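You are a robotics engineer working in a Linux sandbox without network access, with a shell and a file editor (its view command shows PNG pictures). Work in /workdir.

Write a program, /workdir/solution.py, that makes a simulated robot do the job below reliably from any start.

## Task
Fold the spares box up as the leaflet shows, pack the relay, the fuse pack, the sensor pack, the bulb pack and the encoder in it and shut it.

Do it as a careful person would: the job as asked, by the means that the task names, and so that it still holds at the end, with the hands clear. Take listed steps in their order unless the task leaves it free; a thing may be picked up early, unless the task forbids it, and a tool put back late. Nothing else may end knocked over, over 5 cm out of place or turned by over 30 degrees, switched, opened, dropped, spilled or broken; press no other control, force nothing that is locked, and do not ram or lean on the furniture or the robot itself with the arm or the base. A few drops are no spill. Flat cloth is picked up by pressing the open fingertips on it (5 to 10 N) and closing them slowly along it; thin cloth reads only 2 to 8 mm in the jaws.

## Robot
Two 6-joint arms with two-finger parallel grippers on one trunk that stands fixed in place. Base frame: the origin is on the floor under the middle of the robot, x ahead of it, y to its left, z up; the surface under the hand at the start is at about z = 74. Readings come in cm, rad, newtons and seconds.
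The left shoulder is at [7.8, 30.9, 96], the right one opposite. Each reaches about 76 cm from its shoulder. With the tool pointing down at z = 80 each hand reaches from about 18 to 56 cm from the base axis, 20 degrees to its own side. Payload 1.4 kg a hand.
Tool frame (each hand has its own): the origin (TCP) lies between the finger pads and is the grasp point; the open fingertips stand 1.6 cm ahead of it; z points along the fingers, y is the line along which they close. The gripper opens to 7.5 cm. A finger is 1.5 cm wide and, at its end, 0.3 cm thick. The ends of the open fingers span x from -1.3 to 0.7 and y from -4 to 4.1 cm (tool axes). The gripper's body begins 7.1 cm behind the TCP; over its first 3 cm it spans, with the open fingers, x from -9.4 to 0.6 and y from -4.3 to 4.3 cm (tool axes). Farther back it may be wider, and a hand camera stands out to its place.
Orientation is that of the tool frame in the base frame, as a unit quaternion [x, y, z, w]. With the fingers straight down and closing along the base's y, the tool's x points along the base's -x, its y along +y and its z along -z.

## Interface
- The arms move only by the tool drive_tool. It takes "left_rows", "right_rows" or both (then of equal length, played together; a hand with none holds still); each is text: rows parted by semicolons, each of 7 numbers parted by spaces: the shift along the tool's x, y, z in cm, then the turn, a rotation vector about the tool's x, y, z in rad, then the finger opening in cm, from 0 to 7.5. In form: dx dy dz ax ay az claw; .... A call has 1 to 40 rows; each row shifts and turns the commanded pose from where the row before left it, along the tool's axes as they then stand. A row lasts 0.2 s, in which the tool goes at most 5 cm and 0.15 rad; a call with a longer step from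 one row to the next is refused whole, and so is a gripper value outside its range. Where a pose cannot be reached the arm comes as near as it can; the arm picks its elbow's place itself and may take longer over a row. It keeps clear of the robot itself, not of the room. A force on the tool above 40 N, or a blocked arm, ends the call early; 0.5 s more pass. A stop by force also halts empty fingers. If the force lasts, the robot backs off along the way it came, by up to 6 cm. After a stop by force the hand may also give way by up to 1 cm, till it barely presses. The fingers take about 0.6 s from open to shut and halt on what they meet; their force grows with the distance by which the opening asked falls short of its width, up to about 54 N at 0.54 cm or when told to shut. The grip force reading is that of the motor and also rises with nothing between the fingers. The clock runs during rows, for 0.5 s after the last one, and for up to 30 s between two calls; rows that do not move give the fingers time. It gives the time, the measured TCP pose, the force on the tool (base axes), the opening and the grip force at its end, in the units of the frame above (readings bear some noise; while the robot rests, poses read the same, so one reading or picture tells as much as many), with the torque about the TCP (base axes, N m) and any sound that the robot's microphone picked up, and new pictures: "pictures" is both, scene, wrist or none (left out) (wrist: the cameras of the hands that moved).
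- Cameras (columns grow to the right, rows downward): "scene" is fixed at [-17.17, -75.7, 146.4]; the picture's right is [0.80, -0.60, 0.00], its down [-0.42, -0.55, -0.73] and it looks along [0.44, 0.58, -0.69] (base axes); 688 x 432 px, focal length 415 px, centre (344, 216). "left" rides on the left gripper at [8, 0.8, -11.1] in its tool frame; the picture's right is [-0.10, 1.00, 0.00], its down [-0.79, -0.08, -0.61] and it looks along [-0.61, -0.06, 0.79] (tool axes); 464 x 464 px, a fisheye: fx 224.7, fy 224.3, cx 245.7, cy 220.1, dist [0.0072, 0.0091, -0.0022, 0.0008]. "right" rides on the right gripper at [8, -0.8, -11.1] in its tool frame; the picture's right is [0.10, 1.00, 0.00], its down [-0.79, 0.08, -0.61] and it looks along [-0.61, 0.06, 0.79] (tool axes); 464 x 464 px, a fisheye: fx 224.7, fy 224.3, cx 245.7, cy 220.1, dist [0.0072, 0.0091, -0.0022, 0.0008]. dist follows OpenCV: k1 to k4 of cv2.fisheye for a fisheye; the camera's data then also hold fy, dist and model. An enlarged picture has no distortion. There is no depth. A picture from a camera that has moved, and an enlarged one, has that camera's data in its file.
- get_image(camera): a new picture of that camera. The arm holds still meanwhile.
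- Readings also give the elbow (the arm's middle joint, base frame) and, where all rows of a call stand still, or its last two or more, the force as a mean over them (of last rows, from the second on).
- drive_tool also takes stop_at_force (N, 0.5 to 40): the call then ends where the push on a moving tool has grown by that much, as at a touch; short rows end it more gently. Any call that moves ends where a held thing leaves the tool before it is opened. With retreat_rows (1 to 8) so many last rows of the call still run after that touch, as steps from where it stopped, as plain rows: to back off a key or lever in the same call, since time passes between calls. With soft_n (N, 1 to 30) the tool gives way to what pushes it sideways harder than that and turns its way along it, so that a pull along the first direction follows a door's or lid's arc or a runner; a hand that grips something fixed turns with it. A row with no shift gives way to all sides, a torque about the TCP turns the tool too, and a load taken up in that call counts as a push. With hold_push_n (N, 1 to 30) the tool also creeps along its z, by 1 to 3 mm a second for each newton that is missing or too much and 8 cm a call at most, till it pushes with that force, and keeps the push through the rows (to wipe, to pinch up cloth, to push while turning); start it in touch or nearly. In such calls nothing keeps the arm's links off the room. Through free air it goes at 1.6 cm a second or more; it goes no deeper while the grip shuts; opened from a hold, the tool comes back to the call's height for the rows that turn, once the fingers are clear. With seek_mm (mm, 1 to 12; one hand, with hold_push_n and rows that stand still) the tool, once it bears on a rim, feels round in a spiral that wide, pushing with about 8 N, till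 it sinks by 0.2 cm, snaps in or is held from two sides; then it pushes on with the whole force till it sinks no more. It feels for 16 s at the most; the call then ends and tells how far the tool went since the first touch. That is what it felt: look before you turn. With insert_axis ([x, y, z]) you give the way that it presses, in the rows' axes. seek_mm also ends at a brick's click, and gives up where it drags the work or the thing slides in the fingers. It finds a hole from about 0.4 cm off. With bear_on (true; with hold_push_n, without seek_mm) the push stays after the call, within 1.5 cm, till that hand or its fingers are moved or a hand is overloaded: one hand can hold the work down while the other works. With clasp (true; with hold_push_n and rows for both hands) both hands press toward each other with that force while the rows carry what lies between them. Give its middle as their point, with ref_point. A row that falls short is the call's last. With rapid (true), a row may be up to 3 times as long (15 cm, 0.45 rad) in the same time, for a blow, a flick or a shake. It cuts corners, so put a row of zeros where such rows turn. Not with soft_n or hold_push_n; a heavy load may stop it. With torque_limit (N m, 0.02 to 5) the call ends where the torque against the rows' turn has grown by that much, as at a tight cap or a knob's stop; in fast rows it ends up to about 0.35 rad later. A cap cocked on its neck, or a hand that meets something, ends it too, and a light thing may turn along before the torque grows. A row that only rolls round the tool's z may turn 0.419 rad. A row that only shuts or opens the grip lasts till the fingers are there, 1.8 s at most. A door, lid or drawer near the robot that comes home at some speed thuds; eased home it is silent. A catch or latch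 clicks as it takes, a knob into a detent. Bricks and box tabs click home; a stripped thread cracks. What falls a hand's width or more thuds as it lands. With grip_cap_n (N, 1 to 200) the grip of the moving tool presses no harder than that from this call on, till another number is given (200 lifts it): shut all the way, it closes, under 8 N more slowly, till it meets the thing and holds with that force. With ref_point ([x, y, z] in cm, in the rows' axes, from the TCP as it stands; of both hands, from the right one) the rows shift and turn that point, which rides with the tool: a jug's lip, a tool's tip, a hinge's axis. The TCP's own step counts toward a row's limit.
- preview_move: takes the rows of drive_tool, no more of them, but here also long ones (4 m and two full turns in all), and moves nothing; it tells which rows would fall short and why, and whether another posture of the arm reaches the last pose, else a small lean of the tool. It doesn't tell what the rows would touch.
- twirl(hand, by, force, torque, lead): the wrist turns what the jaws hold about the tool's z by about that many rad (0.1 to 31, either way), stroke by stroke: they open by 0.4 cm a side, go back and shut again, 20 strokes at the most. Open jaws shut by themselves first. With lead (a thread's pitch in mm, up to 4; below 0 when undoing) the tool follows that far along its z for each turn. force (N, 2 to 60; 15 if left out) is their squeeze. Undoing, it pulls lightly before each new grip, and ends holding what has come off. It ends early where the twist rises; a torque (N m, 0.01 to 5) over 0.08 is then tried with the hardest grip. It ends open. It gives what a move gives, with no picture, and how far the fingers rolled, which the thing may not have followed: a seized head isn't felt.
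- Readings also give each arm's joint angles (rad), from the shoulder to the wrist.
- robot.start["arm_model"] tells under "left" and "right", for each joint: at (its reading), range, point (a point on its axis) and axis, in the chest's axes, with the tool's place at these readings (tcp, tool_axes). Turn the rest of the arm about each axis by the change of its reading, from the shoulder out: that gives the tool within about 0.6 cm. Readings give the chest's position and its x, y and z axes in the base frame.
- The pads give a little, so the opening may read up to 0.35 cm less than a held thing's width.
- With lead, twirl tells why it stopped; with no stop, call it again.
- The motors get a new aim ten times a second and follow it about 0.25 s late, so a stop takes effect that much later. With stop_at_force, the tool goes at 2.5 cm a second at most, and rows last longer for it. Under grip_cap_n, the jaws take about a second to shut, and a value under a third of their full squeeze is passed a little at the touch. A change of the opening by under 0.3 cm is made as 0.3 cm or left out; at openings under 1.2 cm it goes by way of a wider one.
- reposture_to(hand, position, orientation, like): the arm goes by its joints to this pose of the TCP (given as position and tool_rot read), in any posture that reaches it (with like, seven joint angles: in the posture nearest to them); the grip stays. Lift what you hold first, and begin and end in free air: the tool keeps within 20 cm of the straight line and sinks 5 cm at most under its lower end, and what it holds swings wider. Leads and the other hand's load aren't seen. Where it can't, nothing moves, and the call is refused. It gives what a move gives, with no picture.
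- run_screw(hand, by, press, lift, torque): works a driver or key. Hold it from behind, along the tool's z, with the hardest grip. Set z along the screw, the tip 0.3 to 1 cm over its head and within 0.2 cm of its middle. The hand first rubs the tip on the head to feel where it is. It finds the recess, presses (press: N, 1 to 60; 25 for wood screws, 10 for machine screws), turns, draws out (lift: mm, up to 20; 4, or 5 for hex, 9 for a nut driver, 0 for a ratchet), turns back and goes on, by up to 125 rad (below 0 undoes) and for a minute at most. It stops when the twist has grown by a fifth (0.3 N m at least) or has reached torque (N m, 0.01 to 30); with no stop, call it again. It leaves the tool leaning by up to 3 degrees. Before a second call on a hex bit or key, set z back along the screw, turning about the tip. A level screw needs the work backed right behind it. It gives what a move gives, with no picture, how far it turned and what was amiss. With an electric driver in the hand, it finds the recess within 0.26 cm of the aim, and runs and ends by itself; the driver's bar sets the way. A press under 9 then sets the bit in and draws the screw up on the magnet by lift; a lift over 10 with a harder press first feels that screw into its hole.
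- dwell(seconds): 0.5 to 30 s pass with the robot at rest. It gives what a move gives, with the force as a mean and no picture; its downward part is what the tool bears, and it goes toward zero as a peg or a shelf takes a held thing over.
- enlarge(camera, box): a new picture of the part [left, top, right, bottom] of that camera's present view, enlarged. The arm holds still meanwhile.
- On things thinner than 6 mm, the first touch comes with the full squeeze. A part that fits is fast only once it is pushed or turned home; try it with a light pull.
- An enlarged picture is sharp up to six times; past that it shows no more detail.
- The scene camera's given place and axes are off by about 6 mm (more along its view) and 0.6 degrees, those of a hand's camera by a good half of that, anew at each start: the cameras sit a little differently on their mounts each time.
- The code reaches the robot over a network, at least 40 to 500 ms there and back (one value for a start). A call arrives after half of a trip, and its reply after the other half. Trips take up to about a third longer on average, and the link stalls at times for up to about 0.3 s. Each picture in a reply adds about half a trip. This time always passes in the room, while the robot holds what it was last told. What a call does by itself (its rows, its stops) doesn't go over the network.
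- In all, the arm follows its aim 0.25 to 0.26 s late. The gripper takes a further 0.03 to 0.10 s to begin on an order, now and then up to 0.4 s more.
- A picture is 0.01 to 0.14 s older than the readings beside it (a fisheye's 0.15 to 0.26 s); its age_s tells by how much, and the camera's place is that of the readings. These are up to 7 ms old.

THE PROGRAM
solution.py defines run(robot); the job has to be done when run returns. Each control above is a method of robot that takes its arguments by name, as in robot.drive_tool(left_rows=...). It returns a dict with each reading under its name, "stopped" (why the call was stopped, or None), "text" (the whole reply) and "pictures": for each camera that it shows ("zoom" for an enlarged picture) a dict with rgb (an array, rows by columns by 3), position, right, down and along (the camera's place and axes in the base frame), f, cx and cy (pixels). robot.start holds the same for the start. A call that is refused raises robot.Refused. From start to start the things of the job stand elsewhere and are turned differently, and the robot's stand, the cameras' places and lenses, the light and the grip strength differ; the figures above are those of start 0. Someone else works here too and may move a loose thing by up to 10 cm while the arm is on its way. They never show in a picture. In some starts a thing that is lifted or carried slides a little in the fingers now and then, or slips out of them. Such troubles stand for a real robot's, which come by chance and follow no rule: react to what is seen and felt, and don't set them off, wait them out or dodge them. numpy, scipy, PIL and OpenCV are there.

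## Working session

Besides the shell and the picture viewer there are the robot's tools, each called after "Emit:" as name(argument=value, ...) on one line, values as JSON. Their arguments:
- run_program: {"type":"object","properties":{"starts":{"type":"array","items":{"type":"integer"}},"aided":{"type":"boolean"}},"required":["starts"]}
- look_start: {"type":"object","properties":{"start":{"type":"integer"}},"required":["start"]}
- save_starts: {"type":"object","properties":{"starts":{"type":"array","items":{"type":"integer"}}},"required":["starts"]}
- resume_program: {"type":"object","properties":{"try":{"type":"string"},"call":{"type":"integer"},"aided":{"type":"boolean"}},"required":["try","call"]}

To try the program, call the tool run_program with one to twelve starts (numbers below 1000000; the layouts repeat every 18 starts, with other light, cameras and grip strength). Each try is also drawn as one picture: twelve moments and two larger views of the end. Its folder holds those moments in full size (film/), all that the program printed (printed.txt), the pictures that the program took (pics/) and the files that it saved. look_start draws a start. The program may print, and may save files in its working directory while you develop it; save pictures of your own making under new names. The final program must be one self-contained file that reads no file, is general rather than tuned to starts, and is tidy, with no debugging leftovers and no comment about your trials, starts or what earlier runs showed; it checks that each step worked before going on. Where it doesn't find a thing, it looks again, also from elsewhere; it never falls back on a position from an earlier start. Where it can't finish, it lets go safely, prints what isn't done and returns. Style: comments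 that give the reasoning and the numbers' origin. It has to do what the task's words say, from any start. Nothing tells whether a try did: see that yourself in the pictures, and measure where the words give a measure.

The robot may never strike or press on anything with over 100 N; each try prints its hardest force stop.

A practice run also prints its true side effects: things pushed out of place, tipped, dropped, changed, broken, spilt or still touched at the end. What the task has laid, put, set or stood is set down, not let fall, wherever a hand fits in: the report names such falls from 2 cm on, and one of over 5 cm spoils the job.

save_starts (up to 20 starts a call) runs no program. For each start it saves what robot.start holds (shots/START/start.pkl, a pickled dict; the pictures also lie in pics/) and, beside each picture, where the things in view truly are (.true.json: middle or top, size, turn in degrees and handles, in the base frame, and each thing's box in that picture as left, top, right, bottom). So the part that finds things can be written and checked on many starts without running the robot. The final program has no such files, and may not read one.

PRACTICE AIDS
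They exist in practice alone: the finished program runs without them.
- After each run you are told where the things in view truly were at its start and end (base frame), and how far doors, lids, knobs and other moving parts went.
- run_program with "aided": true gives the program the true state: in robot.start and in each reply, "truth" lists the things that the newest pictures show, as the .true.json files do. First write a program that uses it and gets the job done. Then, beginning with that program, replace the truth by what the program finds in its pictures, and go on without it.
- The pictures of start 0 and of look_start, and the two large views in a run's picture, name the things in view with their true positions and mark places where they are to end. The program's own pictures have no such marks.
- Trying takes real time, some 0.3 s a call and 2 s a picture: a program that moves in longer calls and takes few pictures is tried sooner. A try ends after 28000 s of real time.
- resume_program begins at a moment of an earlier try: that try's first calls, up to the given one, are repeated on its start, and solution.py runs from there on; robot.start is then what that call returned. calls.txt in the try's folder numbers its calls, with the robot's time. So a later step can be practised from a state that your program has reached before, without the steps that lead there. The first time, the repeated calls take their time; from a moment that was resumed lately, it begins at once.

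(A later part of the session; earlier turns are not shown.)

```bash
cd /workdir && cat src/f_hands.py src/g_survey.py
```

```text
# ---------------------------------------------------------------------------------------------------- moving
# Where an idle hand waits (joint angles): folded up high on its own side, pointing down and away from the work.
PARKED = {"left": np.array([.5, -.2, 1.7, 1.2, 0, 0]), "right": np.array([-.9, -.2, 1.7, 1.2, 0, 0])}
NOTHING = np.zeros((0, 3))


class Hands:
    """Drives the arms, by aims for their joints, and keeps them off the room, the box, the items and each other."""

    def __init__(self, robot):
        self.robot, self.now = robot, dict(robot.start)
        self.arm = {h: Arm(robot.start, h) for h in HANDS}
        self.aim = {h: self.joints(h) for h in HANDS}
        self.claw = {h: OPEN for h in HANDS}
        self.bias = {h: np.zeros(6) for h in HANDS}      # how far the joints rest short of their aims
        self.adrift = set(HANDS)                         # hands whose aim is known only roughly, as after a stop
        self.room = self.box = self.carrier = None       # `carrier` is the hand that has an item, if one has
        self.loose, self.clicks = [], 0                  # the items that lie about, and the clicks heard

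    def call(self, name, **arguments):
        try:
            self.now.update(getattr(self.robot, name)(**arguments))
        except self.robot.Refused as refusal:
            raise Failed("the robot refused a move (%s)" % refusal) from None
        self.clicks += self.now["text"].count("click")

    def joints(self, h):
        return self.arm[h].joints(self.now[h + "_joint angles"])

    def pose(self, h):
        return self.arm[h].true_pose(self.joints(h))

    def opening(self, h):
        return self.now[h + "_opening"]

    def litter(self, but=None):
        return np.vstack([NOTHING] + [item.cloud() for item in self.loose if item is not but])

    def play(self, h, postures, claws=None, lead=0, step=4.0, still=0, repairs=2, pictures="none", **options):
        """Goes through the postures, with the aim `lead` beyond each, by at most `step` cm a row, and stays for `still`
        rows more. Returns why the robot stopped short, if it did."""
        arm, aims = self.arm[h], np.reshape(postures + lead, (-1, 6))
        claws = np.broadcast_to(np.clip(self.claw[h] if claws is None else claws, 0, OPEN), len(aims))
        path = [np.r_[self.aim[h], self.claw[h]]]
        for goal in np.c_[np.clip(aims, arm.low + .02, arm.high - .02), claws]:
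            T = arm.read_pose(np.linspace(path[-1], goal, 11)[:, :6])
            D = inv(T[:-1]) @ T[1:]
            count = 10 * max(norm(D[:, :3, 3]).max() / step, norm(rotvec(D[:, :3, :3])).max() / min(.14, step * .06))
            path += list(np.linspace(path[-1], goal, int(count) + 2)[1:])
        path = np.array(path + path[-1:] * still)
        for first in range(0, len(path) - 1, 40):
            part = path[first:first + 41]
            T = arm.read_pose(part[:, :6])
            D = inv(T[:-1]) @ T[1:]
            rows = ";".join(" ".join("%.6f" % v for v in row) for row in np.c_[D[:, :3, 3], rotvec(D[:, :3, :3]), part[1:, 6]])
            self.call("drive_tool", **{h + "_rows": rows}, **options, pictures=pictures if first + 41 >= len(path) else "none")
            self.aim[h], self.claw[h], why = part[-1, :6], part[-1, 6], self.now["stopped"]
            if why:
                row = re.search(r"row (\d+)", why)
                rest = path[first + min(int(row[1]) if row else 40, len(part) - 1):]
                self.stopped(h, rest[0, 6], repairs)
                # The robot also stops whenever card that pressed on the pads comes free, as it does in folding.
                if "held thing" in why and self.carrier != h and repairs:
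                    return self.play(h, rest[:, :6], rest[:, 6], step=step, repairs=repairs - 1, pictures=pictures, **options)
                return why
            if "out of reach" in self.now["text"]:
                self.aim[h] = self.joints(h) + np.broadcast_to(lead, aims.shape)[-1]
                self.adrift.add(h)
                return "out of reach"
        return None

    def stopped(self, h, claw, repairs):
        """After a stop the robot aims both hands where they stand, so one that holds the box down needs its push anew."""
        other, aim = OTHER[h], self.aim[OTHER[h]]
        self.aim, self.claw[h], self.adrift = {k: self.joints(k) for k in HANDS}, claw, set(HANDS)
        if repairs and norm(aim - self.aim[other]) > .1:
            self.play(other, aim, step=1.2, repairs=0)

    def follow(self, h, poses, claws=None, push=None, **options):
        """Goes through true tool poses. `push` is (force, point of the tool) for the hand to bear on something."""
        q = self.arm[h].solve(np.asarray(poses))
        return self.play(h, q, claws, self.bias[h] + (self.arm[h].give(q, *push) if push else 0), **options)

    def settle(self, h, T, claw=None, within=.25, **options):
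        """Goes straight to T in free air, and aims off by what sag and friction leave, till the fingertips are there."""
        here = self.pose(h)
        stopped = self.follow(h, blend(here, T, np.linspace(0, 1, int(norm(T[:3, 3] - here[:3, 3]) / 2.5) + 2)[1:]), claw, **options)
        for _ in range(2):
            if stopped or norm(apply(self.pose(h), TIP) - apply(T, TIP)) < within:
                break
            self.bias[h] = np.clip(self.bias[h] + self.arm[h].solve(T) - self.joints(h), -.06, .06)
            stopped = self.follow(h, T)
        if stopped:
            raise Failed("the %s hand did not get to the work (%s)" % (h, stopped))

    def resync(self, h):
        """Rows are steps from the robot's own aim, so in free air that aim is set anew wherever it may differ from ours."""
        if h in self.adrift:
            aim = self.joints(h)
            try:
                self.call("reposture_to", hand=h, position=self.now[h + "_position"], orientation=self.now[h + "_tool_rot"],
                          like=self.now[h + "_joint angles"])
            except Failed:                 # refused right beside the robot's own body; the rough aim will do to get away
                return
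            self.aim[h] = aim
            self.adrift.discard(h)

    def wait(self, seconds):
        self.call("dwell", seconds=seconds)

    def clearance(self, h, q, opening, cloud, other=None, tips=True):
        """The least gap (cm) between the arm at each posture and the table, the room, `cloud` and the other arm at the
        posture `other`. Without `tips`, the fingers' ends may touch the table."""
        c, r = self.arm[h].balls(q, opening)
        counts = np.where(tips | (np.arange(len(r)) >= TIPS), 0, np.inf)
        gap = np.minimum(self.room.gap(c), c[..., 2] - TABLE + counts)
        if len(cloud):
            gap = np.minimum(gap, cKDTree(cloud).query(c, distance_upper_bound=15)[0])
        if other is not None:
            c2, r2 = self.arm[OTHER[h]].balls(other, self.claw[OTHER[h]])
            gap = np.minimum(gap, (cdist(c.reshape(-1, 3), c2) - r2).min(-1).reshape(gap.shape) - 1)
        return (gap - r).min(-1)

    def route(self, h, goal, claw):
        """A way through the joints' space, straight if that is free, else over ever higher ends; and whether it will do."""
        arm, start, cloud = self.arm[h], self.joints(h), np.vstack([self.box.cloud(), self.litter()])
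        lifted = lambda q, by: np.clip(arm.solve(raised(arm.true_pose(q), by)), np.r_[arm.low[:2], .5, arm.low[3:]] + .08, arm.high - .08)
        gap = lambda q: self.clearance(h, q, max(claw, self.opening(h)), cloud, self.joints(OTHER[h]))
        ways = [[goal]] + [[lifted(start, a), lifted(goal, b), goal] for a in (4, 9, 15) for b in (4, 9, 15)]
        folded = lambda q: np.r_[q[0], PARKED[h][1:5], q[5]]
        ways += [[lifted(start, 9), *via, lifted(goal, 9), goal]
                 for via in ([folded(goal)], [folded(start)], [folded(start), folded(goal)], [PARKED[h]])]
        best, worst, ends = None, -np.inf, gap(np.array([start, goal]))
        for way in ways:
            q = np.vstack([np.linspace(a, b, 16) for a, b in zip([start] + way, way)])
            # Near its ends a way can't be freer than they are; from there it should gain room quickly, up to 3 cm,
            # or 5 cm for an item, which stands out of the fingers.
            tip = apply(arm.read_pose(q), TIP)
            wanted = np.minimum(ends[0] + .2 * norm(tip - tip[0]), ends[1] + .2 * norm(tip - tip[-1]))
            short = (gap(q) - np.minimum(wanted, 5 if self.carrier == h else 3)).min()
            if short > worst:
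                best, worst = way, short
            if worst > -.3:
                break
        return best, worst > -2 and ends[1] > -.5

    def travel(self, h, goal, claw=None, alone=False, **options):
        """Takes the hand through free air to these joint angles. Unless `alone`, the other hand may be sent away."""
        claw = self.claw[h] if claw is None else claw
        for _ in range(2):
            self.resync(h)
            way, free = self.route(h, goal, claw)
            if not free and not alone:
                self.park(OTHER[h], alone=True)
                way, free = self.route(h, goal, claw)
            if not free:
                raise Failed("there is no free way for the %s hand" % h)
            if self.play(h, np.array(way), claw, self.bias[h], step=4.8, **options) not in (None, "out of reach"):
                raise Failed("the %s hand was stopped on its way" % h)
            if norm(self.joints(h) - goal) < .15:
                return
            self.adrift.add(h)
        raise Failed("the %s hand did not get to its place" % h)

    def park(self, h, alone=False):
        if norm(self.joints(h) - PARKED[h]) > .2:
            self.travel(h, PARKED[h], alone=alone)

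    def withdraw(self):
        """From wherever a step broke off, each hand stops pushing, sets down what it carries, lets go and draws back."""
        for h in HANDS:
            if self.carrier == h and self.opening(h) > 1:
                T = self.pose(h)
                self.follow(h, raised(T, TABLE + .6 - apply(T, TIP)[2]), step=1, stop_at_force=10)
            if self.carrier == h or self.clearance(h, self.joints(h), self.opening(h), np.vstack([self.box.cloud(), self.litter()])) < 1.5:
                self.play(h, self.joints(h), lead=self.bias[h], step=2)
                self.play(h, self.aim[h], self.opening(h) + 2.5, still=2)
                back = self.pose(h) @ pose(p=-3 * Z)
                q = self.arm[h].solve(np.array([raised(back, up) for up in (0, 4, 8)]))
                self.play(h, np.vstack([self.joints(h), q[self.arm[h].room(q) > -5]]), lead=self.bias[h], step=2)
        self.carrier = None

    def retire(self):
        """Leaves both hands empty and, as far as they can get there, parked."""
        for move in (self.withdraw, lambda: self.park("left"), lambda: self.park("right")) if self.room else ():
            try:
                move()
            except Failed as failure:
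                print("The hands may not be clear: %s." % failure)

    def picture(self, camera):
        """A hand's picture is up to 0.26 s older than the readings, so it is taken after a row of rest."""
        if camera in HANDS:
            self.play(camera, self.aim[camera], pictures="wrist")
        if camera not in HANDS or self.now["stopped"]:
            self.call("get_image", camera=camera)
        picture = self.now["pictures"][camera]
        balls = [self.arm[h].balls(self.joints(h), self.opening(h)) for h in HANDS]
        return View(picture, self.arm[camera].camera(self.joints(camera)) if camera in HANDS else camera_pose(picture),
                    np.vstack([c for c, _ in balls]), np.concatenate([r + (.5 if h == camera else 2) for h, (_, r) in zip(HANDS, balls)]))

    def viewpoints(self, h, points, near, far, count=4000):
        """Postures at which the hand's camera is `near` to `far` cm from these points, and how many of them it sees."""
        arm, random = self.arm[h], np.random.default_rng(0)
        along = unit(np.c_[random.uniform(-1.3, 1.3, (count, 2)), -np.ones(count)])
        R = frame(along, random.normal(size=(count, 3)))
        eye = points.mean(0) - along * random.uniform(near, far, (count, 1))
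        # The fingers hide the picture's lower middle, so the points are put 12 degrees above its centre.
        q = arm.solve(pose(R @ turn(X, -12), eye) @ inv(arm.mount))
        q = q[arm.room(q) > 10]
        q = q[self.clearance(h, q, OPEN, self.box.cloud(), PARKED[OTHER[h]]) > 5] if len(q) else q
        d = unit(apply(inv(arm.camera(q))[:, None], points))
        return q, ((abs(d[..., :2]).max(-1) < sin(50)) & (d[..., 2] > .4) & (d[..., 1] < .35)).mean(1)

    def vantage(self, points, eye, used=()):
        """Takes a camera to where it sees the points from near `eye`, but not from where it has been `used` already.
        Returns its hand."""
        choices = []
        for h in HANDS:
            q, share = self.viewpoints(h, points, 20, 38)
            eyes = self.arm[h].camera(q)[:, :3, 3]
            cost = norm(eyes - eye) / 5 + 6 * (1 - share) + .5 * norm(q - self.joints(h)) + sum(5 * (norm(eyes - e) < 9) for e in used)
            choices += [(cost.min(), h, q[cost.argmin()])] if len(q) else []
        if not choices:
            return None
        _, h, q = min(choices, key=lambda choice: choice[0])
        self.park(OTHER[h])
        self.travel(h, q, OPEN)
        return h


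# ---------------------------------------------------------------------------------------------------- the survey
STIFF = np.full(len(NAMES), .01)       # a spread for creases that are known to be flat


def calibrate(arms, blank, shots):
    """Fits both arms' calibrations and the flat blank's place to the edge points of all shots (hand, joints, view,
    points). Returns the blank."""
    def misses(x):
        arms["left"].cal, arms["right"].cal = x[:48].reshape(2, 24) * Arm.SPREAD
        base = blank.moved(*x[48:]).base
        pixels = [((view.pixel(apply(base, flat), arms[h].camera(q)) - seen) * n).sum(1) for h, q, view, (_, flat, n, seen) in shots]
        # As in refine(), a point counts as good to 2 pixels. The blank may shift by some 2 cm against the scene's picture.
        return np.r_[np.concatenate(pixels) / 2, x[:48], x[48:] / [2, 2, 4]]

    x = least_squares(misses, np.r_[arms["left"].cal / Arm.SPREAD, arms["right"].cal / Arm.SPREAD, 0, 0, 0], max_nfev=6).x
    misses(x)
    for h, q, view, _ in shots:
        view.T = arms[h].camera(q)
    return blank.moved(*x[48:])


def overview(hands):
    """The scene's picture, and the blank as it shows it. If the blank is hidden, the hands move up and aside first."""
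    for _ in range(2):
        views = [hands.picture(camera) for camera in ("scene", *HANDS)]
        blank, score = find_blank(views)
        if score > 300:                    # a quarter of the blank's 1200 square cm
            return views[0], refine(views[0], search(views[0], blank, 3, {}), 1, STIFF)[0].flat()
        for h in HANDS:
            hands.resync(h)
            hands.play(h, PARKED[h])
    raise Failed("the blank is not in sight")


def tour(hands, h, scene, shots):
    """Adds to the shots the blank as this hand sees it from eight postures that are as unlike each other as can be.
    The left hand looks at the blank's front half, which is nearer to it."""
    hands.park(OTHER[h])
    chart = RIM[::10] if h == "right" else RIM[::10] * (1, .6, 1)
    places, share = hands.viewpoints(h, apply(hands.box.base, chart) + (h == "left") * 10 * Y, 24, 45, 8000)
    places = places[share >= min(.8, np.sort(share)[-30:].min(initial=1))]
    chosen = list(places[:1])
    for _ in range(min(7, len(places) - 1)):
        chosen.append(places[norm((places[:, None] - chosen) * [2, 2, 2, 1.5, 1.5, 1]).min(1).argmax()])
    for q in sorted(chosen, key=lambda q: q[5]):
        try:
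            hands.travel(h, q)
        except Failed:                     # the other postures will do
            continue
        view = hands.picture(h)
        _, points, bad = refine(view, search(view, hands.box, 4, {}), 3, STIFF, (20, 12, 8, 5, 3))
        if points and len(points[0]) > 60 + bad:
            shots.append((h, hands.joints(h), view, points))
            hands.box = calibrate(hands.arm, hands.box, shots)
            hands.room = Room([scene] + [shot[2] for shot in shots], hands.box)


def survey(hands):
    """Finds the blank, and uses it as a chart on which each arm learns where its hand truly is: the motors' readings
    are off by up to 6 degrees. The same pictures give the map of the table. Returns those pictures."""
    for _ in range(3):
        for arm in hands.arm.values():
            arm.cal = np.zeros(24)
        scene, blank = overview(hands)
        hands.box, hands.room, shots = blank, Room([scene], blank), []
        for h in ("right", "left"):
            tour(hands, h, scene, shots)
        # The chart is good only if nobody has moved it meanwhile.
        fits = [refine(view, search(view, blank, 10, {}), .05, STIFF) for view in (scene, hands.picture("scene"))]
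        moved = (all(points and len(points[0]) > 60 + bad for _, points, bad in fits) and
                 norm(apply(fits[0][0].base, RIM) - apply(fits[1][0].base, RIM)).mean() > 1.5)
        if not moved and min(sum(shot[0] == h for shot in shots) for h in HANDS) >= 4:
            return [scene] + [shot[2] for shot in shots]
        hands.park("left")
    raise Failed("the hands' cameras can't make out the blank")
```

```bash
cd /workdir && cat src/h_ways.py src/i_plan.py
```

```text
# ---------------------------------------------------------------------------------------------------- ways to work
SIDES = ["right side", "left side"]
FRONT = ["front", "top", "inner", "right tab", "left tab"]
ROLLED = FRONT + ["right front ear", "left front ear"]
END = TIP - .3 * X                     # the middle of the shut fingers' end, which is 1.5 by 0.6 cm


class Way:
    """One way to do a step: the hand, and its key poses and openings in the frame of the box or item. The hand has to
    keep off the box but for the panels in `ignores`. It bears with `force`, or with `least` if it can't do more, on
    the points in `stands`, which need the table under them."""
    cost, force, least, stands, ignores = 0.0, 0.0, 0.0, np.zeros((1, 3)), []
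    sweeps = []                        # angles that the creases pass, at which the box must not meet the hand that holds it
    shared = None                      # how many of the key poses that hand stays for, if not for all


def combinations(kind, *fixed, **choices):
    """A way for each combination of the choices, which also serves as its key."""
    ways = []
    for values in itertools.product(*choices.values()):
        ways.append(kind(*fixed, **dict(zip(choices, values))))
        ways[-1].key = (kind.__name__, *values)
    return ways


def bearing(deg):
    """Unit vectors in a crease's frame, at these angles up from the flat panel."""
    return np.stack([cos(deg), 0 * cos(deg), sin(deg)], -1)


def strip(wall, top, up, bend, out):
    """The point `out` cm along the panel beyond a wall and its top, with the wall at `up` and the rest bent by `bend`."""
    return wall * bearing(up) + top * bearing(up + bend / 2) + out * bearing(up + bend)


class Astride(Way):
    """A hand astride a crease, `station` cm from its middle, closing across it. `sign` says which way round the hand
    is, and `lean` how far it leans along the crease. The crease's frame has x out along the flat panel and z up."""
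    CHOICES = dict(hand=HANDS, sign=[1, -1], lean=[-30, -15, 0, 15, 30])

    def __init__(self, name, hand, station, sign, lean):
        self.name, self.hand, self.sign, self.lean, self.cost = name, hand, sign, lean, abs(lean) / 30
        k = NAMES.index(name)
        out, along = np.cross(Z, AXIS[k]), station + 22 * ("wing" in name)
        self.frame = pose(np.column_stack([out, np.cross(Z, out), Z]), PIVOT[k] + abs(AXIS[k]) * along)

    def finger(self, opening, side):
        """The tip of the outer (1) or inner (-1) finger, in the tool frame."""
        return TIP + np.asarray(side * self.sign * opening / 2)[..., None] * Y

    def at(self, tilt, opening, x, z, side=-1):
        """The pose with that finger's tip at (x, z) of the crease's frame. A positive tilt raises the outer finger."""
        R = turn(Y, -np.asarray(tilt, float)) @ turn(X, self.lean) @ frame(-Z, self.sign * Y)
        place = np.asarray(x)[..., None] * X + (np.asarray(z)[..., None] + .5 * abs(sin(self.lean))) * Z
        return self.frame @ placed(R, place, self.finger(np.asarray(opening, float), side))


class Fold(Astride):
    """One finger pins the card inside the crease, the other works the flap from outside, up to a tilt of `tilt`.
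    The two creases of the front wall's top bend as one."""
    force, least = 26.0, 20.0          # with less, the flap levers the pinned panel off the table
    GAP = .6                           # between the outer pad and the flap's edge, for the hand to come down
    HOOKS = 27                         # the angle from which the flap's edge slides up a closing pad (friction 0.5)

    def __init__(self, box, name, hand, station, sign, lean, tilt):
        super().__init__(name, hand, station, sign, lean)
        self.creases, outer = ("top,inner", "inner") if name == "top" else (name, name)
        x = np.arange(3, 6, .02)
        self.length = x[_inside(NAMES.index(outer), apply(self.frame, x[:, None] * X)) > 0].max()
        self.angle, self.tilt = box[self.creases], tilt
        self.inset = min(5.6, OPEN - self.GAP - self.length * max(cos(self.angle), 0))
        self.cost += (49 - tilt) / 15 if self.angle < self.HOOKS else abs(42 - tilt) / 15
        # The last pose is for a look at the flap's inner face: from straight above, a standing flap is seen edge-on.
        self.openings = np.array([OPEN, OPEN, 3, OPEN, OPEN])
        self.poses = self.at([-2, -2, tilt, tilt, tilt / 2], self.openings, -self.inset, [max(self.length * sin(self.angle), 2) + 2.5, .15, .15, .15, 7])
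        self.stands = apply(self.frame, [[-self.inset, 0, 0], [0, 0, 0]])
        self.ignores = list(itertools.compress(NAMES, CARRIES[NAMES.index(name)]))


class Hold(Astride):
    """A grip on both faces of a standing wall, `height` cm up: to draw the box over the table, or to hold it down
    with that wall upright."""

    def __init__(self, name, hand, station, sign, lean, force=0.0, height=2.2):
        super().__init__(name, hand, station, sign, lean)
        self.openings, self.force, self.least = np.array([5, 5, 0]), force, .6 * force
        self.poses = self.at(0, 0, np.array([.8, .8, 0]) if name != "front" else -.34, np.array([6.5, height, height]))
        self.ignores, self.stands = ROLLED if name == "front" else [name], apply(self.frame, [[-1, 0, 0]]) * (force > 0)


class Press(Way):
    """Shut fingers that press on a spot by the lowest corner of their end, to pin the box while the other hand works.
    They lean out from the arm's foot and to one side, and are rolled from the middle of the wrist's range."""
    CHOICES = dict(hand=HANDS, lean=[-15, 0, 15, 30, 42], side=[-32, -16, 0, 16, 32], roll=[-90, -45, 0, 45, 90])

    def __init__(self, arms, base, force, spot, hand, lean, side, roll):
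        self.hand, self.force, self.least, self.stands, self.openings = hand, force, .6 * force, np.array([spot]), np.zeros(2)
        self.ignores = ROLLED if spot[2] > 1 else []
        self.out = base[:3, :3].T @ unit((apply(base, spot) - arms[hand].foot) * [1, 1, 0])
        R = turn(self.out, side) @ turn(np.cross(self.out, Z), lean) @ frame(-Z, -self.out) @ turn(Z, roll)
        self.point = END - np.clip(8 * R[2], -1, 1) * [.75, .3, 0]
        self.poses = placed(R, self.stands + [[0, 0, 6], [0, 0, 0]], self.point)
        # The nearer to the box's middle, the less the box tends to turn about the fingers.
        self.cost = norm(self.stands[0]) / 8 + np.hypot(lean, side) / 40


class Seat(Way):
    """Shut fingers press on the top of the rolled wall, with the 1.5 cm of their ends across it."""
    force, least, ignores = 24.0, 18.0, ROLLED

    def __init__(self, hand, station, sign, lean):
        self.hand, self.stands, self.openings, self.cost = hand, np.array([[station, -7.7, 4.95]]), np.zeros(2), abs(lean) / 20
        self.poses = placed(turn(Y, lean) @ frame(-Z, sign * Y), self.stands + [[0, 0, 5], [0, 0, 0]], END)


class Poke(Way):
    """Shut fingers push an ear round while the other hand holds the box. They lean back so that only their tips
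    touch it, low down: a push at its top would tip the side wall in and jam the ear on the card under it, or later
    bend the wall out. `facing` is the angle from the push to the tool's x at first; the hand follows a share of the turn."""
    RADIUS, HEIGHT = 4.3, 1.7

    def __init__(self, box, name, hand, facing, share):
        self.name, self.hand, self.ignores = name, hand, [name]
        side = PARENT[NAMES.index(name)]
        mirror = np.r_[np.sign(OUTLINE[NAMES.index(name)].mean(0)), 1]
        way = lambda deg: (cos(deg)[:, None] * Y - sin(deg)[:, None] * X) * mirror
        self.angles = e = np.arange(-27, 142, 3.0)
        ahead, off = way(e + 90), facing + (share - 1) * e
        # Over their last 3.2 cm the fingers widen by 1.3 cm on their backs and by 1.9 cm on the side of the tool's -x.
        lean = 5 + atan(np.hypot(1.3 * sin(off), 1.9 * np.minimum(cos(off), 0)), 3.2)
        R = turn(np.cross(ahead, Z), lean) @ frame(-Z, way(e + 90 + off))
        clear = CARD / 2 + np.hypot(.75 * cos(off), .3 * sin(off))
        tips = [9.65, 7.82, self.HEIGHT] * mirror + self.RADIUS * way(e) - clear[:, None] * ahead
        # On a side wall that leans out, the ear rises as it turns in; tips that got under it would lever the wall down.
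        leaning = about(PIVOT[side], AXIS[side], np.clip(box.angles[side], 72, 90) - 92)
        self.path, self.ahead = placed(R, apply(leaning, tips), END), rotate(leaning, ahead)
        self.claws, self.points = 0 * e, np.tile(END, (len(e), 1))
        self.pushes = np.interp(e, [-8, 15, 141], [0, 1, 2.5])[:, None] * self.ahead
        keys = self.path[np.searchsorted(e, [-27, 0, 30, 63, 100, 141])]
        self.poses = np.concatenate([raised(keys[:1], 6), keys, raised(keys[3:4], 6)])
        self.openings, self.cost = np.zeros(len(self.poses)), lean.mean() / 25


class Roll(Astride):
    """A fingertip gets under the raised edge of the front strip, pushes it up till the wall stands, and bends the inner
    wall over and down. The other finger then meets it from outside the front wall."""
    WALL, TOP, INNER, OVERLAP = 4.79, .68, 4.67, 1.47
    ignores, sweeps = FRONT, [{"front": 90, "top": half, "inner": half} for half in (15, 30, 45, 60)]

    def __init__(self, box, hand, station, sign, lean, tilt):
        super().__init__("front", hand, station, sign, lean)
        first, rise = np.clip(box["top,inner"], 0, 150), np.arange(np.clip(box["front"] - 6, 0, 84), 90, 3)
        self.angles = bend = np.r_[first + 0 * rise, np.linspace(first, 180, int((180 - first) / 3) + 1)]
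        up, self.bent = np.r_[rise, np.full(len(bend) - len(rise), 90)], len(rise)
        # The edge rides on the finger's back, which is 22 degrees steeper than the finger, till the strip is steeper still.
        edge, back = strip(self.WALL, self.TOP, up, bend, self.INNER), 112 + tilt
        tips = edge - self.OVERLAP * bearing(np.maximum(up + bend, back)) + .3 * bearing(np.maximum(up + np.minimum(bend, 120), back) - 90)
        tips[:, 2] = np.maximum(tips[:, 2], .35)
        tilts = np.maximum(np.interp(bend, [0, 60, 90, 160], [tilt, max(tilt, -42), -30, 0]) + up - 90, tilt)
        # The outer fingertip stays 1 cm below the front wall's top, and off the wall unless it is needed to push it up.
        claws = np.maximum((np.where(up < 90, .15, 1) - (tips * bearing(up - 90)).sum(1)) / np.maximum(sin(up - tilts), .3),
                           ((tips * bearing(up)).sum(1) - 3.8) / np.maximum(-cos(up - tilts), .1))
        self.claws = np.clip(claws, 0, np.where(bend > 90, OPEN, np.clip((tips[:, 2] - 2.5) / sin(-tilt), 0, OPEN)))
        self.path, self.points = self.at(tilts, self.claws, tips[:, 0], tips[:, 2]), self.finger(self.claws, -1)
        self.ahead = rotate(self.frame, bearing(up + bend + 90))
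        # While the edge rides on the finger, friction lifts it, and that needs a push along the strip.
        rising = (np.interp(up + bend, [first, first + 9], [-.5, 1.5])[:, None] * bearing(up + bend + 90) -
                  np.interp(up + bend, [back, back + 25], [4, 0])[:, None] * bearing(up + bend / 2))
        inward, down = (np.interp(bend, [0, 15, 45, 90, 135, 180], f) for f in ([1.5, 3.5, 2.5, 0, -2, -4], [0, 0, 1, 5, 6, 3]))
        self.pushes = rotate(self.frame, np.where(up[:, None] < 90, rising, -np.c_[inward, 0 * bend, down]))
        start = tips[0] + 1.5 * bearing(max(up[0] + first, 90) - 90)
        claw, now = min(self.claws[0] + 2.5 * (first > 60), OPEN), strip(self.WALL, self.TOP, box["front"], first, self.INNER)
        entry = self.at(tilts[0], claw, max(now[0] + 2, start[0]), np.array([max(now[2], start[2], 3) + 3, start[2]]))
        keys = np.r_[0, self.bent // 2, np.linspace(self.bent, len(bend) - 1, 5).astype(int)]
        self.poses, self.openings = np.concatenate([entry, self.path[keys]]), np.r_[claw, claw, self.claws[keys]]
        self.cost += (50 + tilt) / (6 if box["front"] < 20 else 20)


class Raise(Hold):
    """A grip on the lid's flap or one of its wings, which swings the lid and the back wall up as one piece."""
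    ANGLE = 56

    def __init__(self, box, name, hand, station, sign, lean):
        super().__init__(name, hand, station, sign, lean)
        swing = lambda deg: about(PIVOT[NAMES.index("back")], X, deg)
        self.angles = np.arange(self.ANGLE, min(box["back"], 40), -1.5)[::-1]
        self.path, self.claws, self.points = swing(self.angles) @ self.poses[2], 0 * self.angles, np.tile(TIP, (len(self.angles), 1))
        # A slight pull along the lid keeps its own crease straight.
        self.ahead, self.pushes = rotate(swing(self.angles), Z), rotate(swing(self.angles), [0, 2, 3])
        self.rest = swing(.6 * (self.ANGLE - 14)) @ self.poses[2]
        self.poses = np.concatenate([inv(box.base) @ box.panels()[NAMES.index("lid")] @ self.poses, self.path[[len(self.path) // 2, -1]]])
        self.openings = np.r_[self.openings, 0, 0]


class Shut(Astride):
    """The outer finger gets under the raised lid, pushes it up and bends it over the box. From ALONE degrees on, its
    push holds the box down by itself. The flap, whose crease can't be set beyond 90 degrees, would land on the front
    wall at LANDS degrees, so from NEAR on the inner finger stands before it, ready to tuck it in."""
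    WALL, LID, LEVER, ALONE, NEAR, LANDS = 4.84, 15.32, 10.5, 51, 69, 77
    ignores, shared, sweeps = NAMES, 7, [{"back": 90, "lid": lid} for lid in (20, 32, 44, ALONE + 3)]

    def __init__(self, box, hand, station, sign, lean, tilt):
        super().__init__("back", hand, station, sign, lean)
        first, rise = np.clip(box["lid"], 0, self.ALONE - 3), np.arange(np.clip(box["back"], 0, 84) - 3, 90, 3)
        self.angles = bend = np.r_[first + 0 * rise, np.arange(90, first, -1.5)[::-1]]
        up, self.bent = np.r_[rise, np.full(len(bend) - len(rise), 90)], len(rise)
        edge, slope = strip(self.WALL, 0, up, bend, self.LID), up + bend
        # The lid's edge rides on the finger's pad till the lid is the steeper of the two.
        inset = np.interp(slope, [50, 90], [2.2, self.LID - self.LEVER])
        self.tips = edge - inset[:, None] * bearing(np.maximum(slope, 90 + tilt)) + .2 * bearing(slope - 90)
        tilts = np.where(up < 90, tilt, np.interp(bend, [0, 35, 50, 75, 84], [tilt, max(tilt, -34), -20, -5, -10]))
        self.claws = np.full(len(bend), OPEN)
        self.path, self.points = self.at(tilts, OPEN, self.tips[:, 0], self.tips[:, 2], 1), self.finger(self.claws, 1)
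        self.ahead = rotate(self.frame, bearing(slope + 90))
        self.pushes = 2 * self.ahead
        last = [self.tuck(self.NEAR, OPEN), self.tuck(self.LANDS, 5), self.path[-1]]
        if box["back,lid"] > 90 + self.ALONE + 8:          # a lid that has stayed this far down is met from above
            self.shared, self.poses = 0, np.array([raised(last[0], 8), *last])
        else:
            entry = raised(self.path[:1], -.5) @ pose(p=[[0, 0, -9], [0, 0, -2]])
            self.poses = np.array([*entry, *self.path[np.r_[0, self.bent // 2, self.bent, np.searchsorted(bend, [33, self.ALONE])]], *last])
        self.openings = np.r_[np.full(len(self.poses) - 2, OPEN), 5, OPEN]
        self.cost += (50 + tilt) / 20

    def tuck(self, lid, opening):
        """The outer finger on the lid at this angle, and the hand tilted so that the inner one just clears the front wall."""
        x, _, z = self.tips[np.searchsorted(self.angles, lid)]
        return self.at(min(lid - 60, 14), opening, x, z, 1)


class Carry(Way):
    """A grip on an item, across its width or its length, with `spare` cm more opening than it needs. The hand leans
    only about the line along which it closes, so that both fingertips stay equally low, 0.45 cm over the table."""
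    stands = NOTHING

    def __init__(self, item, hand, lengthwise, lean, spare):
        self.hand, self.width, self.cost = hand, item.size[1 - lengthwise], abs(lean) / 30 + lengthwise + (3 - spare) / 2
        heights = .45 + .75 * abs(sin(lean)) + .8 * cos(lean) + np.array([7.5, 3, 0])
        self.poses = placed(turn(Z, 90 * lengthwise) @ turn(Y, lean) @ frame(-Z, X), np.outer(heights, Z), END - .8 * Z)
        self.openings = np.full(3, min(self.width + spare, OPEN))


class Rake(Press):
    """Shut fingers press on an item that no grip can reach, and draw it 9 cm toward the arm's foot, or `veer` off that."""
    CHOICES = dict(hand=HANDS, lean=[0, 25, 45, 54, 62], side=[-16, 0, 16], roll=[-90, -45, 0, 45, 90], veer=[-35, 0, 35])

    def __init__(self, arms, item, veer, **slant):
        super().__init__(arms, item.T, 6.0, (0, 0, item.size[2]), **slant)
        self.shift, self.ignores, self.cost = -9 * turn(Z, veer) @ self.out, [], self.cost + abs(veer) / 35
        self.poses, self.openings = np.concatenate([self.poses, pose(p=self.shift) @ self.poses[::-1]]), np.zeros(4)
        self.stands = np.array([1.4 * self.shift])


# ---------------------------------------------------------------------------------------------------- planning
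Plan = namedtuple("Plan", "way holder place cost")


class Planner:
    """Chooses among the ways to do a step, and among the places that the box or an item could be taken to."""

    def __init__(self, hands):
        self.hands, self.spurned = hands, Counter()      # how often each way has failed, by its key

    def costs(self, ways, bases, margin=5):
        """[way, place]: low for a plain way with stiff postures, far from the joints' stops and near where the arm is;
        infinite if it comes within `margin` degrees of a stop, can't push hard enough or would bear on air."""
        table, chunk = np.full((len(ways), len(bases)), np.inf), 1 + 20000 // max(len(bases), 1)
        for h, arm in self.hands.arm.items():
            own = [k for k, way in enumerate(ways) if way.hand == h]
            for some in (np.array(own[k:k + chunk]) for k in range(0, len(own), chunk)):
                poses, stands, force, least = (np.array([getattr(ways[k], name) for k in some]) for name in ("poses", "stands", "force", "least"))
                cost = np.array([ways[k].cost + 1.5 * self.spurned[ways[k].key] for k in some])
                w, b = np.nonzero((lookup(self.hands.room.inland, apply(bases[:, None], stands[:, None])) > 1).all(-1))
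                for key in (1, -2):                      # two key poses rule out most pairs
                    fits = arm.room(arm.solve(bases[b] @ poses[w, key])) > margin
                    w, b = w[fits], b[fits]
                q = arm.solve(bases[b, None] @ poses[w])
                room, soft = arm.room(q).min(1), arm.softness(q[:, 1:]).max(1)
                total = cost[w] + 10 / np.maximum(room, 4) + (soft * force[w] / 10) ** 2 + .2 * norm(q[:, 0] - self.hands.joints(h))
                table[some[w], b] = np.where((room > margin) & (soft * least[w] < arm.LEAD), total, np.inf)
        return table

    def postures(self, way, base):
        """The way's postures and openings, and its aims too: the robot keeps those off itself, and a push puts them
        some cm aside."""
        arm = self.hands.arm[way.hand]
        q = arm.solve(base @ way.poses)
        return np.vstack([q, q + arm.give(q, -way.force * Z, TIP)]), np.tile(way.openings, 2)

    def gap(self, way, base, litter=NOTHING, box=None):
        """The least room that a way leaves to the room, the litter, the box (at `base` unless given) and the joints' stops."""
        arm, (q, openings) = self.hands.arm[way.hand], self.postures(way, base)
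        cloud = np.vstack([(box or Box(base, self.hands.box.angles)).cloud(way.ignores), litter])
        centres, radii = arm.balls(q, openings)
        return min((to_platform(centres) - radii).min() - 1, (np.minimum(q - arm.low, arm.high - q).min() - .02) * 20,
                   self.hands.clearance(way.hand, q[:len(q) // 2], way.openings, cloud[cloud[:, 2] > TABLE + .6], tips=False).min())

    def mate(self, way, holders, costs, base, litter, spare):
        """The number of the cheapest holder that keeps 1.5 cm from the working arm, and off the panels that it moves.
        Holders that don't fit at this place at all get an infinite cost."""
        arm, fit = self.hands.arm[OTHER[way.hand]], [k for k in np.argsort(costs) if costs[k] < np.inf and holders[k].hand != way.hand]
        centres, radii = self.hands.arm[way.hand].balls(*(part[:way.shared] for part in self.postures(way, base)))
        centres, radii = centres.reshape(-1, 3), np.tile(radii + 1.2 + spare, len(centres))
        gap = lambda c, r, centres, radii: (cdist(c.reshape(-1, 3), centres) - radii).min(1).reshape(c.shape[:-1]) - r
        still = list(itertools.compress(NAMES, ~CARRIES[NAMES.index(way.name)]))
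        swept = np.vstack([Box(base, self.hands.box.angles).bent(angles).cloud(still) for angles in way.sweeps] + [np.zeros(3)])
        for first in range(0, min(len(fit), 600), 100):
            some = np.array(fit[first:first + 100])
            c, r = arm.balls(arm.solve(base @ np.array([holders[k].poses[-1] for k in some])), 0)
            free = gap(c, r, centres, radii).min(1) > 0
            for k in some[free][gap(c[free], r, swept, 0).min(1, initial=np.inf) > 0][:12]:
                if self.gap(holders[k], base, litter) < spare:
                    costs[k] = np.inf
                    continue
                balls = arm.balls(*self.postures(holders[k], base))
                if gap(*balls, centres, radii).min() > 0 and (not way.shared or gap(*balls, swept, 0).min() > 0):
                    return k
        return None

    def choose(self, ways, holders, bases, effort=0, litter=NOTHING, allowed=lambda place: True):
        """The best way and place, with a way for the other hand to hold the box if `holders` are given. A place that
        the box is yet to be drawn to has to leave more room, since the box won't get there exactly."""
        margin, spare = (5, .3) if len(bases) == 1 else (8, .7)
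        own, second = self.costs(ways, bases, margin) + effort, {}
        rank = own.copy()
        if holders:                        # a sample of the holders tells roughly how well each place can be held
            some = holders[::1 + len(holders) * len(bases) // 200000]
            rough = self.costs(some, bases, margin)
            for h in HANDS:
                rank[[w.hand == h for w in ways]] += rough[[w.hand != h for w in some]].min(0, initial=np.inf)
        budget = 2500
        while budget > 0 and np.isfinite(rank.min(initial=np.inf)):
            w, b = np.unravel_index(rank.argmin(), rank.shape)
            rank[w, b], budget = np.inf, budget - 1
            rank[w] += .05                 # so that one hopeless way, or place, doesn't use up all the tries
            rank[:, b] += .02
            if self.gap(ways[w], bases[b], litter) < spare:
                continue
            if not allowed(b):
                rank[:, b] = np.inf
                continue
            if not holders:
                return Plan(ways[w], None, b, own[w, b])
            if b not in second:
                second[b] = self.costs(holders, bases[b:b + 1], margin)[:, 0]
            k = self.mate(ways[w], holders, second[b], bases[b], litter, spare)
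            if k is not None:
                return Plan(ways[w], holders[k], b, own[w, b] + second[b][k])
            budget -= 20
            rank[w] += .15
        return None

    def grips(self, walls=SIDES, force=0.0, height=2.2, stations=(-3, 0, 3)):
        return combinations(Hold, name=[n for n in walls if self.hands.box[n] > 50], hand=HANDS, station=stations, sign=[1, -1],
                            lean=[-36, -24, -12, 0, 12, 24, 36], force=[force], height=[height])

    def sweep(self, goal):
        """The ground that the box covers on its way to `goal`."""
        box = self.hands.box
        cloud = np.vstack([Box(base, box.angles).cloud() for base in blend(box.base, goal, np.linspace(0, 1, 7))])
        return cloud[cloud[:, 2] < TABLE + 5.5] * [1, 1, 0] + TABLE * Z

    def places(self):
        """Where the box can be drawn to by a standing wall, beginning with where it is: the places, the effort for
        each, and a function that gives the grip for one of them."""
        room, box = self.hands.room, self.hands.box
        grips = self.grips()
        first = self.costs(grips, box.base[None])[:, 0]
        best = [k for k in np.argsort(first) if first[k] < np.inf and self.gap(grips[k], box.base) > .3][:40]
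        grips, first = [grips[k] for k in best], first[best]
        steps = np.array(list(itertools.product(np.arange(-20, 21, 2.5), np.arange(-25, 26, 2.5), range(-50, 51, 10))))
        moved = lambda d: pose(turn(Z, heading(box.base) + d[:, 2]), box.base[:3, 3] + d * [1, 1, 0])
        rim, cloud = (apply(inv(box.base), p) for p in (apply(box.panels()[RIM_PANEL[::3]], RIM[::3]), box.cloud()))
        # The box's weight stays well on the table, and on its way it keeps 1.5 cm from all that has to stay.
        for point in (np.zeros(3), cloud.mean(0)):
            steps = steps[lookup(room.inland, apply(moved(steps), point)) > 5]
        least = min(1.5, room.gap(apply(box.base, rim)).min())
        for part in (1, .75, .5, .25):
            steps = steps[room.gap(apply(moved(part * steps)[:, None], rim)).min(1) >= least - (part < 1) * .5]
        cost = np.maximum(self.costs(grips, moved(steps)), self.costs(grips, moved(steps / 2))) + first[:, None]
        effort = norm(steps * [1, 1, .3]) / 12 + .2 * cost.min(0, initial=np.inf)
        low, way = cKDTree(cloud[cloud[:, 2] < 5.5] * [1, 1, 0]), inv(np.array([moved(part * steps) for part in np.linspace(1, .2, 5)]))
        for item in self.hands.loose:
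            effort += item.bother * (low.query(apply(way, item.T[:3, 3]) * [1, 1, 0], distance_upper_bound=9)[0].min(0) < item.size[0] / 2 + 2)
        keep = np.isfinite(effort)
        bases, cost = np.concatenate([box.base[None], moved(steps[keep])]), cost[:, keep]

        def grip(place):
            ends = blend(box.base, bases[place], [.5, 1])
            return next((grips[k] for k in np.argsort(cost[:, place - 1])[:8]
                         if cost[k, place - 1] < np.inf and min(self.gap(grips[k], base) for base in ends) > .5), None)

        return bases, np.r_[0, effort[keep]], grip

    def spots(self, item, zone=NOTHING):
        """Poses on the table at which an item lies clear of everything, and how far each is from the box and `zone`."""
        room, p = self.hands.room, GRID[::5, ::5].reshape(-1, 3)
        p = p[(lookup(room.inland, p) > 4) & (lookup(room.to_things, p) > 5.5) & (lookup(room.to_tall, p) > 7)]
        apart = lambda cloud: cdist(p[:, :2], cloud[:, :2]).min(1, initial=np.inf)
        free = apart(np.vstack([self.hands.box.cloud(), zone]))
        keep = (free > item.size[0] / 2 + 3) & (apart(self.hands.litter(item)) > item.size[0] / 2 + 3.5)
        return pose(turn(Z, np.arange(0, 360, 45.0)[:, None]), p[keep]).reshape(-1, 4, 4), np.tile(free[keep], 8)

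    def carries(self, item):
        return combinations(Carry, item, hand=HANDS, lengthwise=[0, 1] if item.size[1] < item.size[0] < 6 else [0],
                            lean=[-47, -40, -30, -15, 0, 15, 30, 40, 47], spare=[3, 1.6])

    def transfer(self, item, goals, effort):
        """The best grip that can take the item up and set it down at one of the goals: the way, its turn against the
        item, and the goal's number. A pack that is gripped up to 18 degrees askew turns square as the fingers close."""
        box, litter, grips = self.hands.box, self.hands.litter(item), self.carries(item)
        yaws = np.arange(0, 360, 15.0) if item.name == "encoder" else np.array([0, 180, 18, -18, 162, 198.0])
        turns = pose(turn(Z, yaws))
        up = self.costs(grips, item.T @ turns, 3) + (item.name != "encoder") * (yaws % 180 > 0)
        grips, up = list(itertools.compress(grips, np.isfinite(up).any(1))), up[np.isfinite(up).any(1)]
        down = self.costs(grips, goals) + effort
        for g in np.argsort(up.min(1, initial=np.inf) + down.min(1, initial=np.inf)):
            way, parting = grips[g], Carry(item, *grips[g].key[1:-1], spare=1)
            first = lambda costs, fits: next((k for k in np.argsort(costs)[:40] if costs[k] < np.inf and fits(k)), None)
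            s = first(up[g], lambda k: self.gap(way, item.T @ turns[k], litter, box) > .1)
            t = None if s is None else first(down[g], lambda k: self.gap(parting, goals[k], litter, box) > -.1)
            if t is not None:
                return way, turns[s], t
        return None
```

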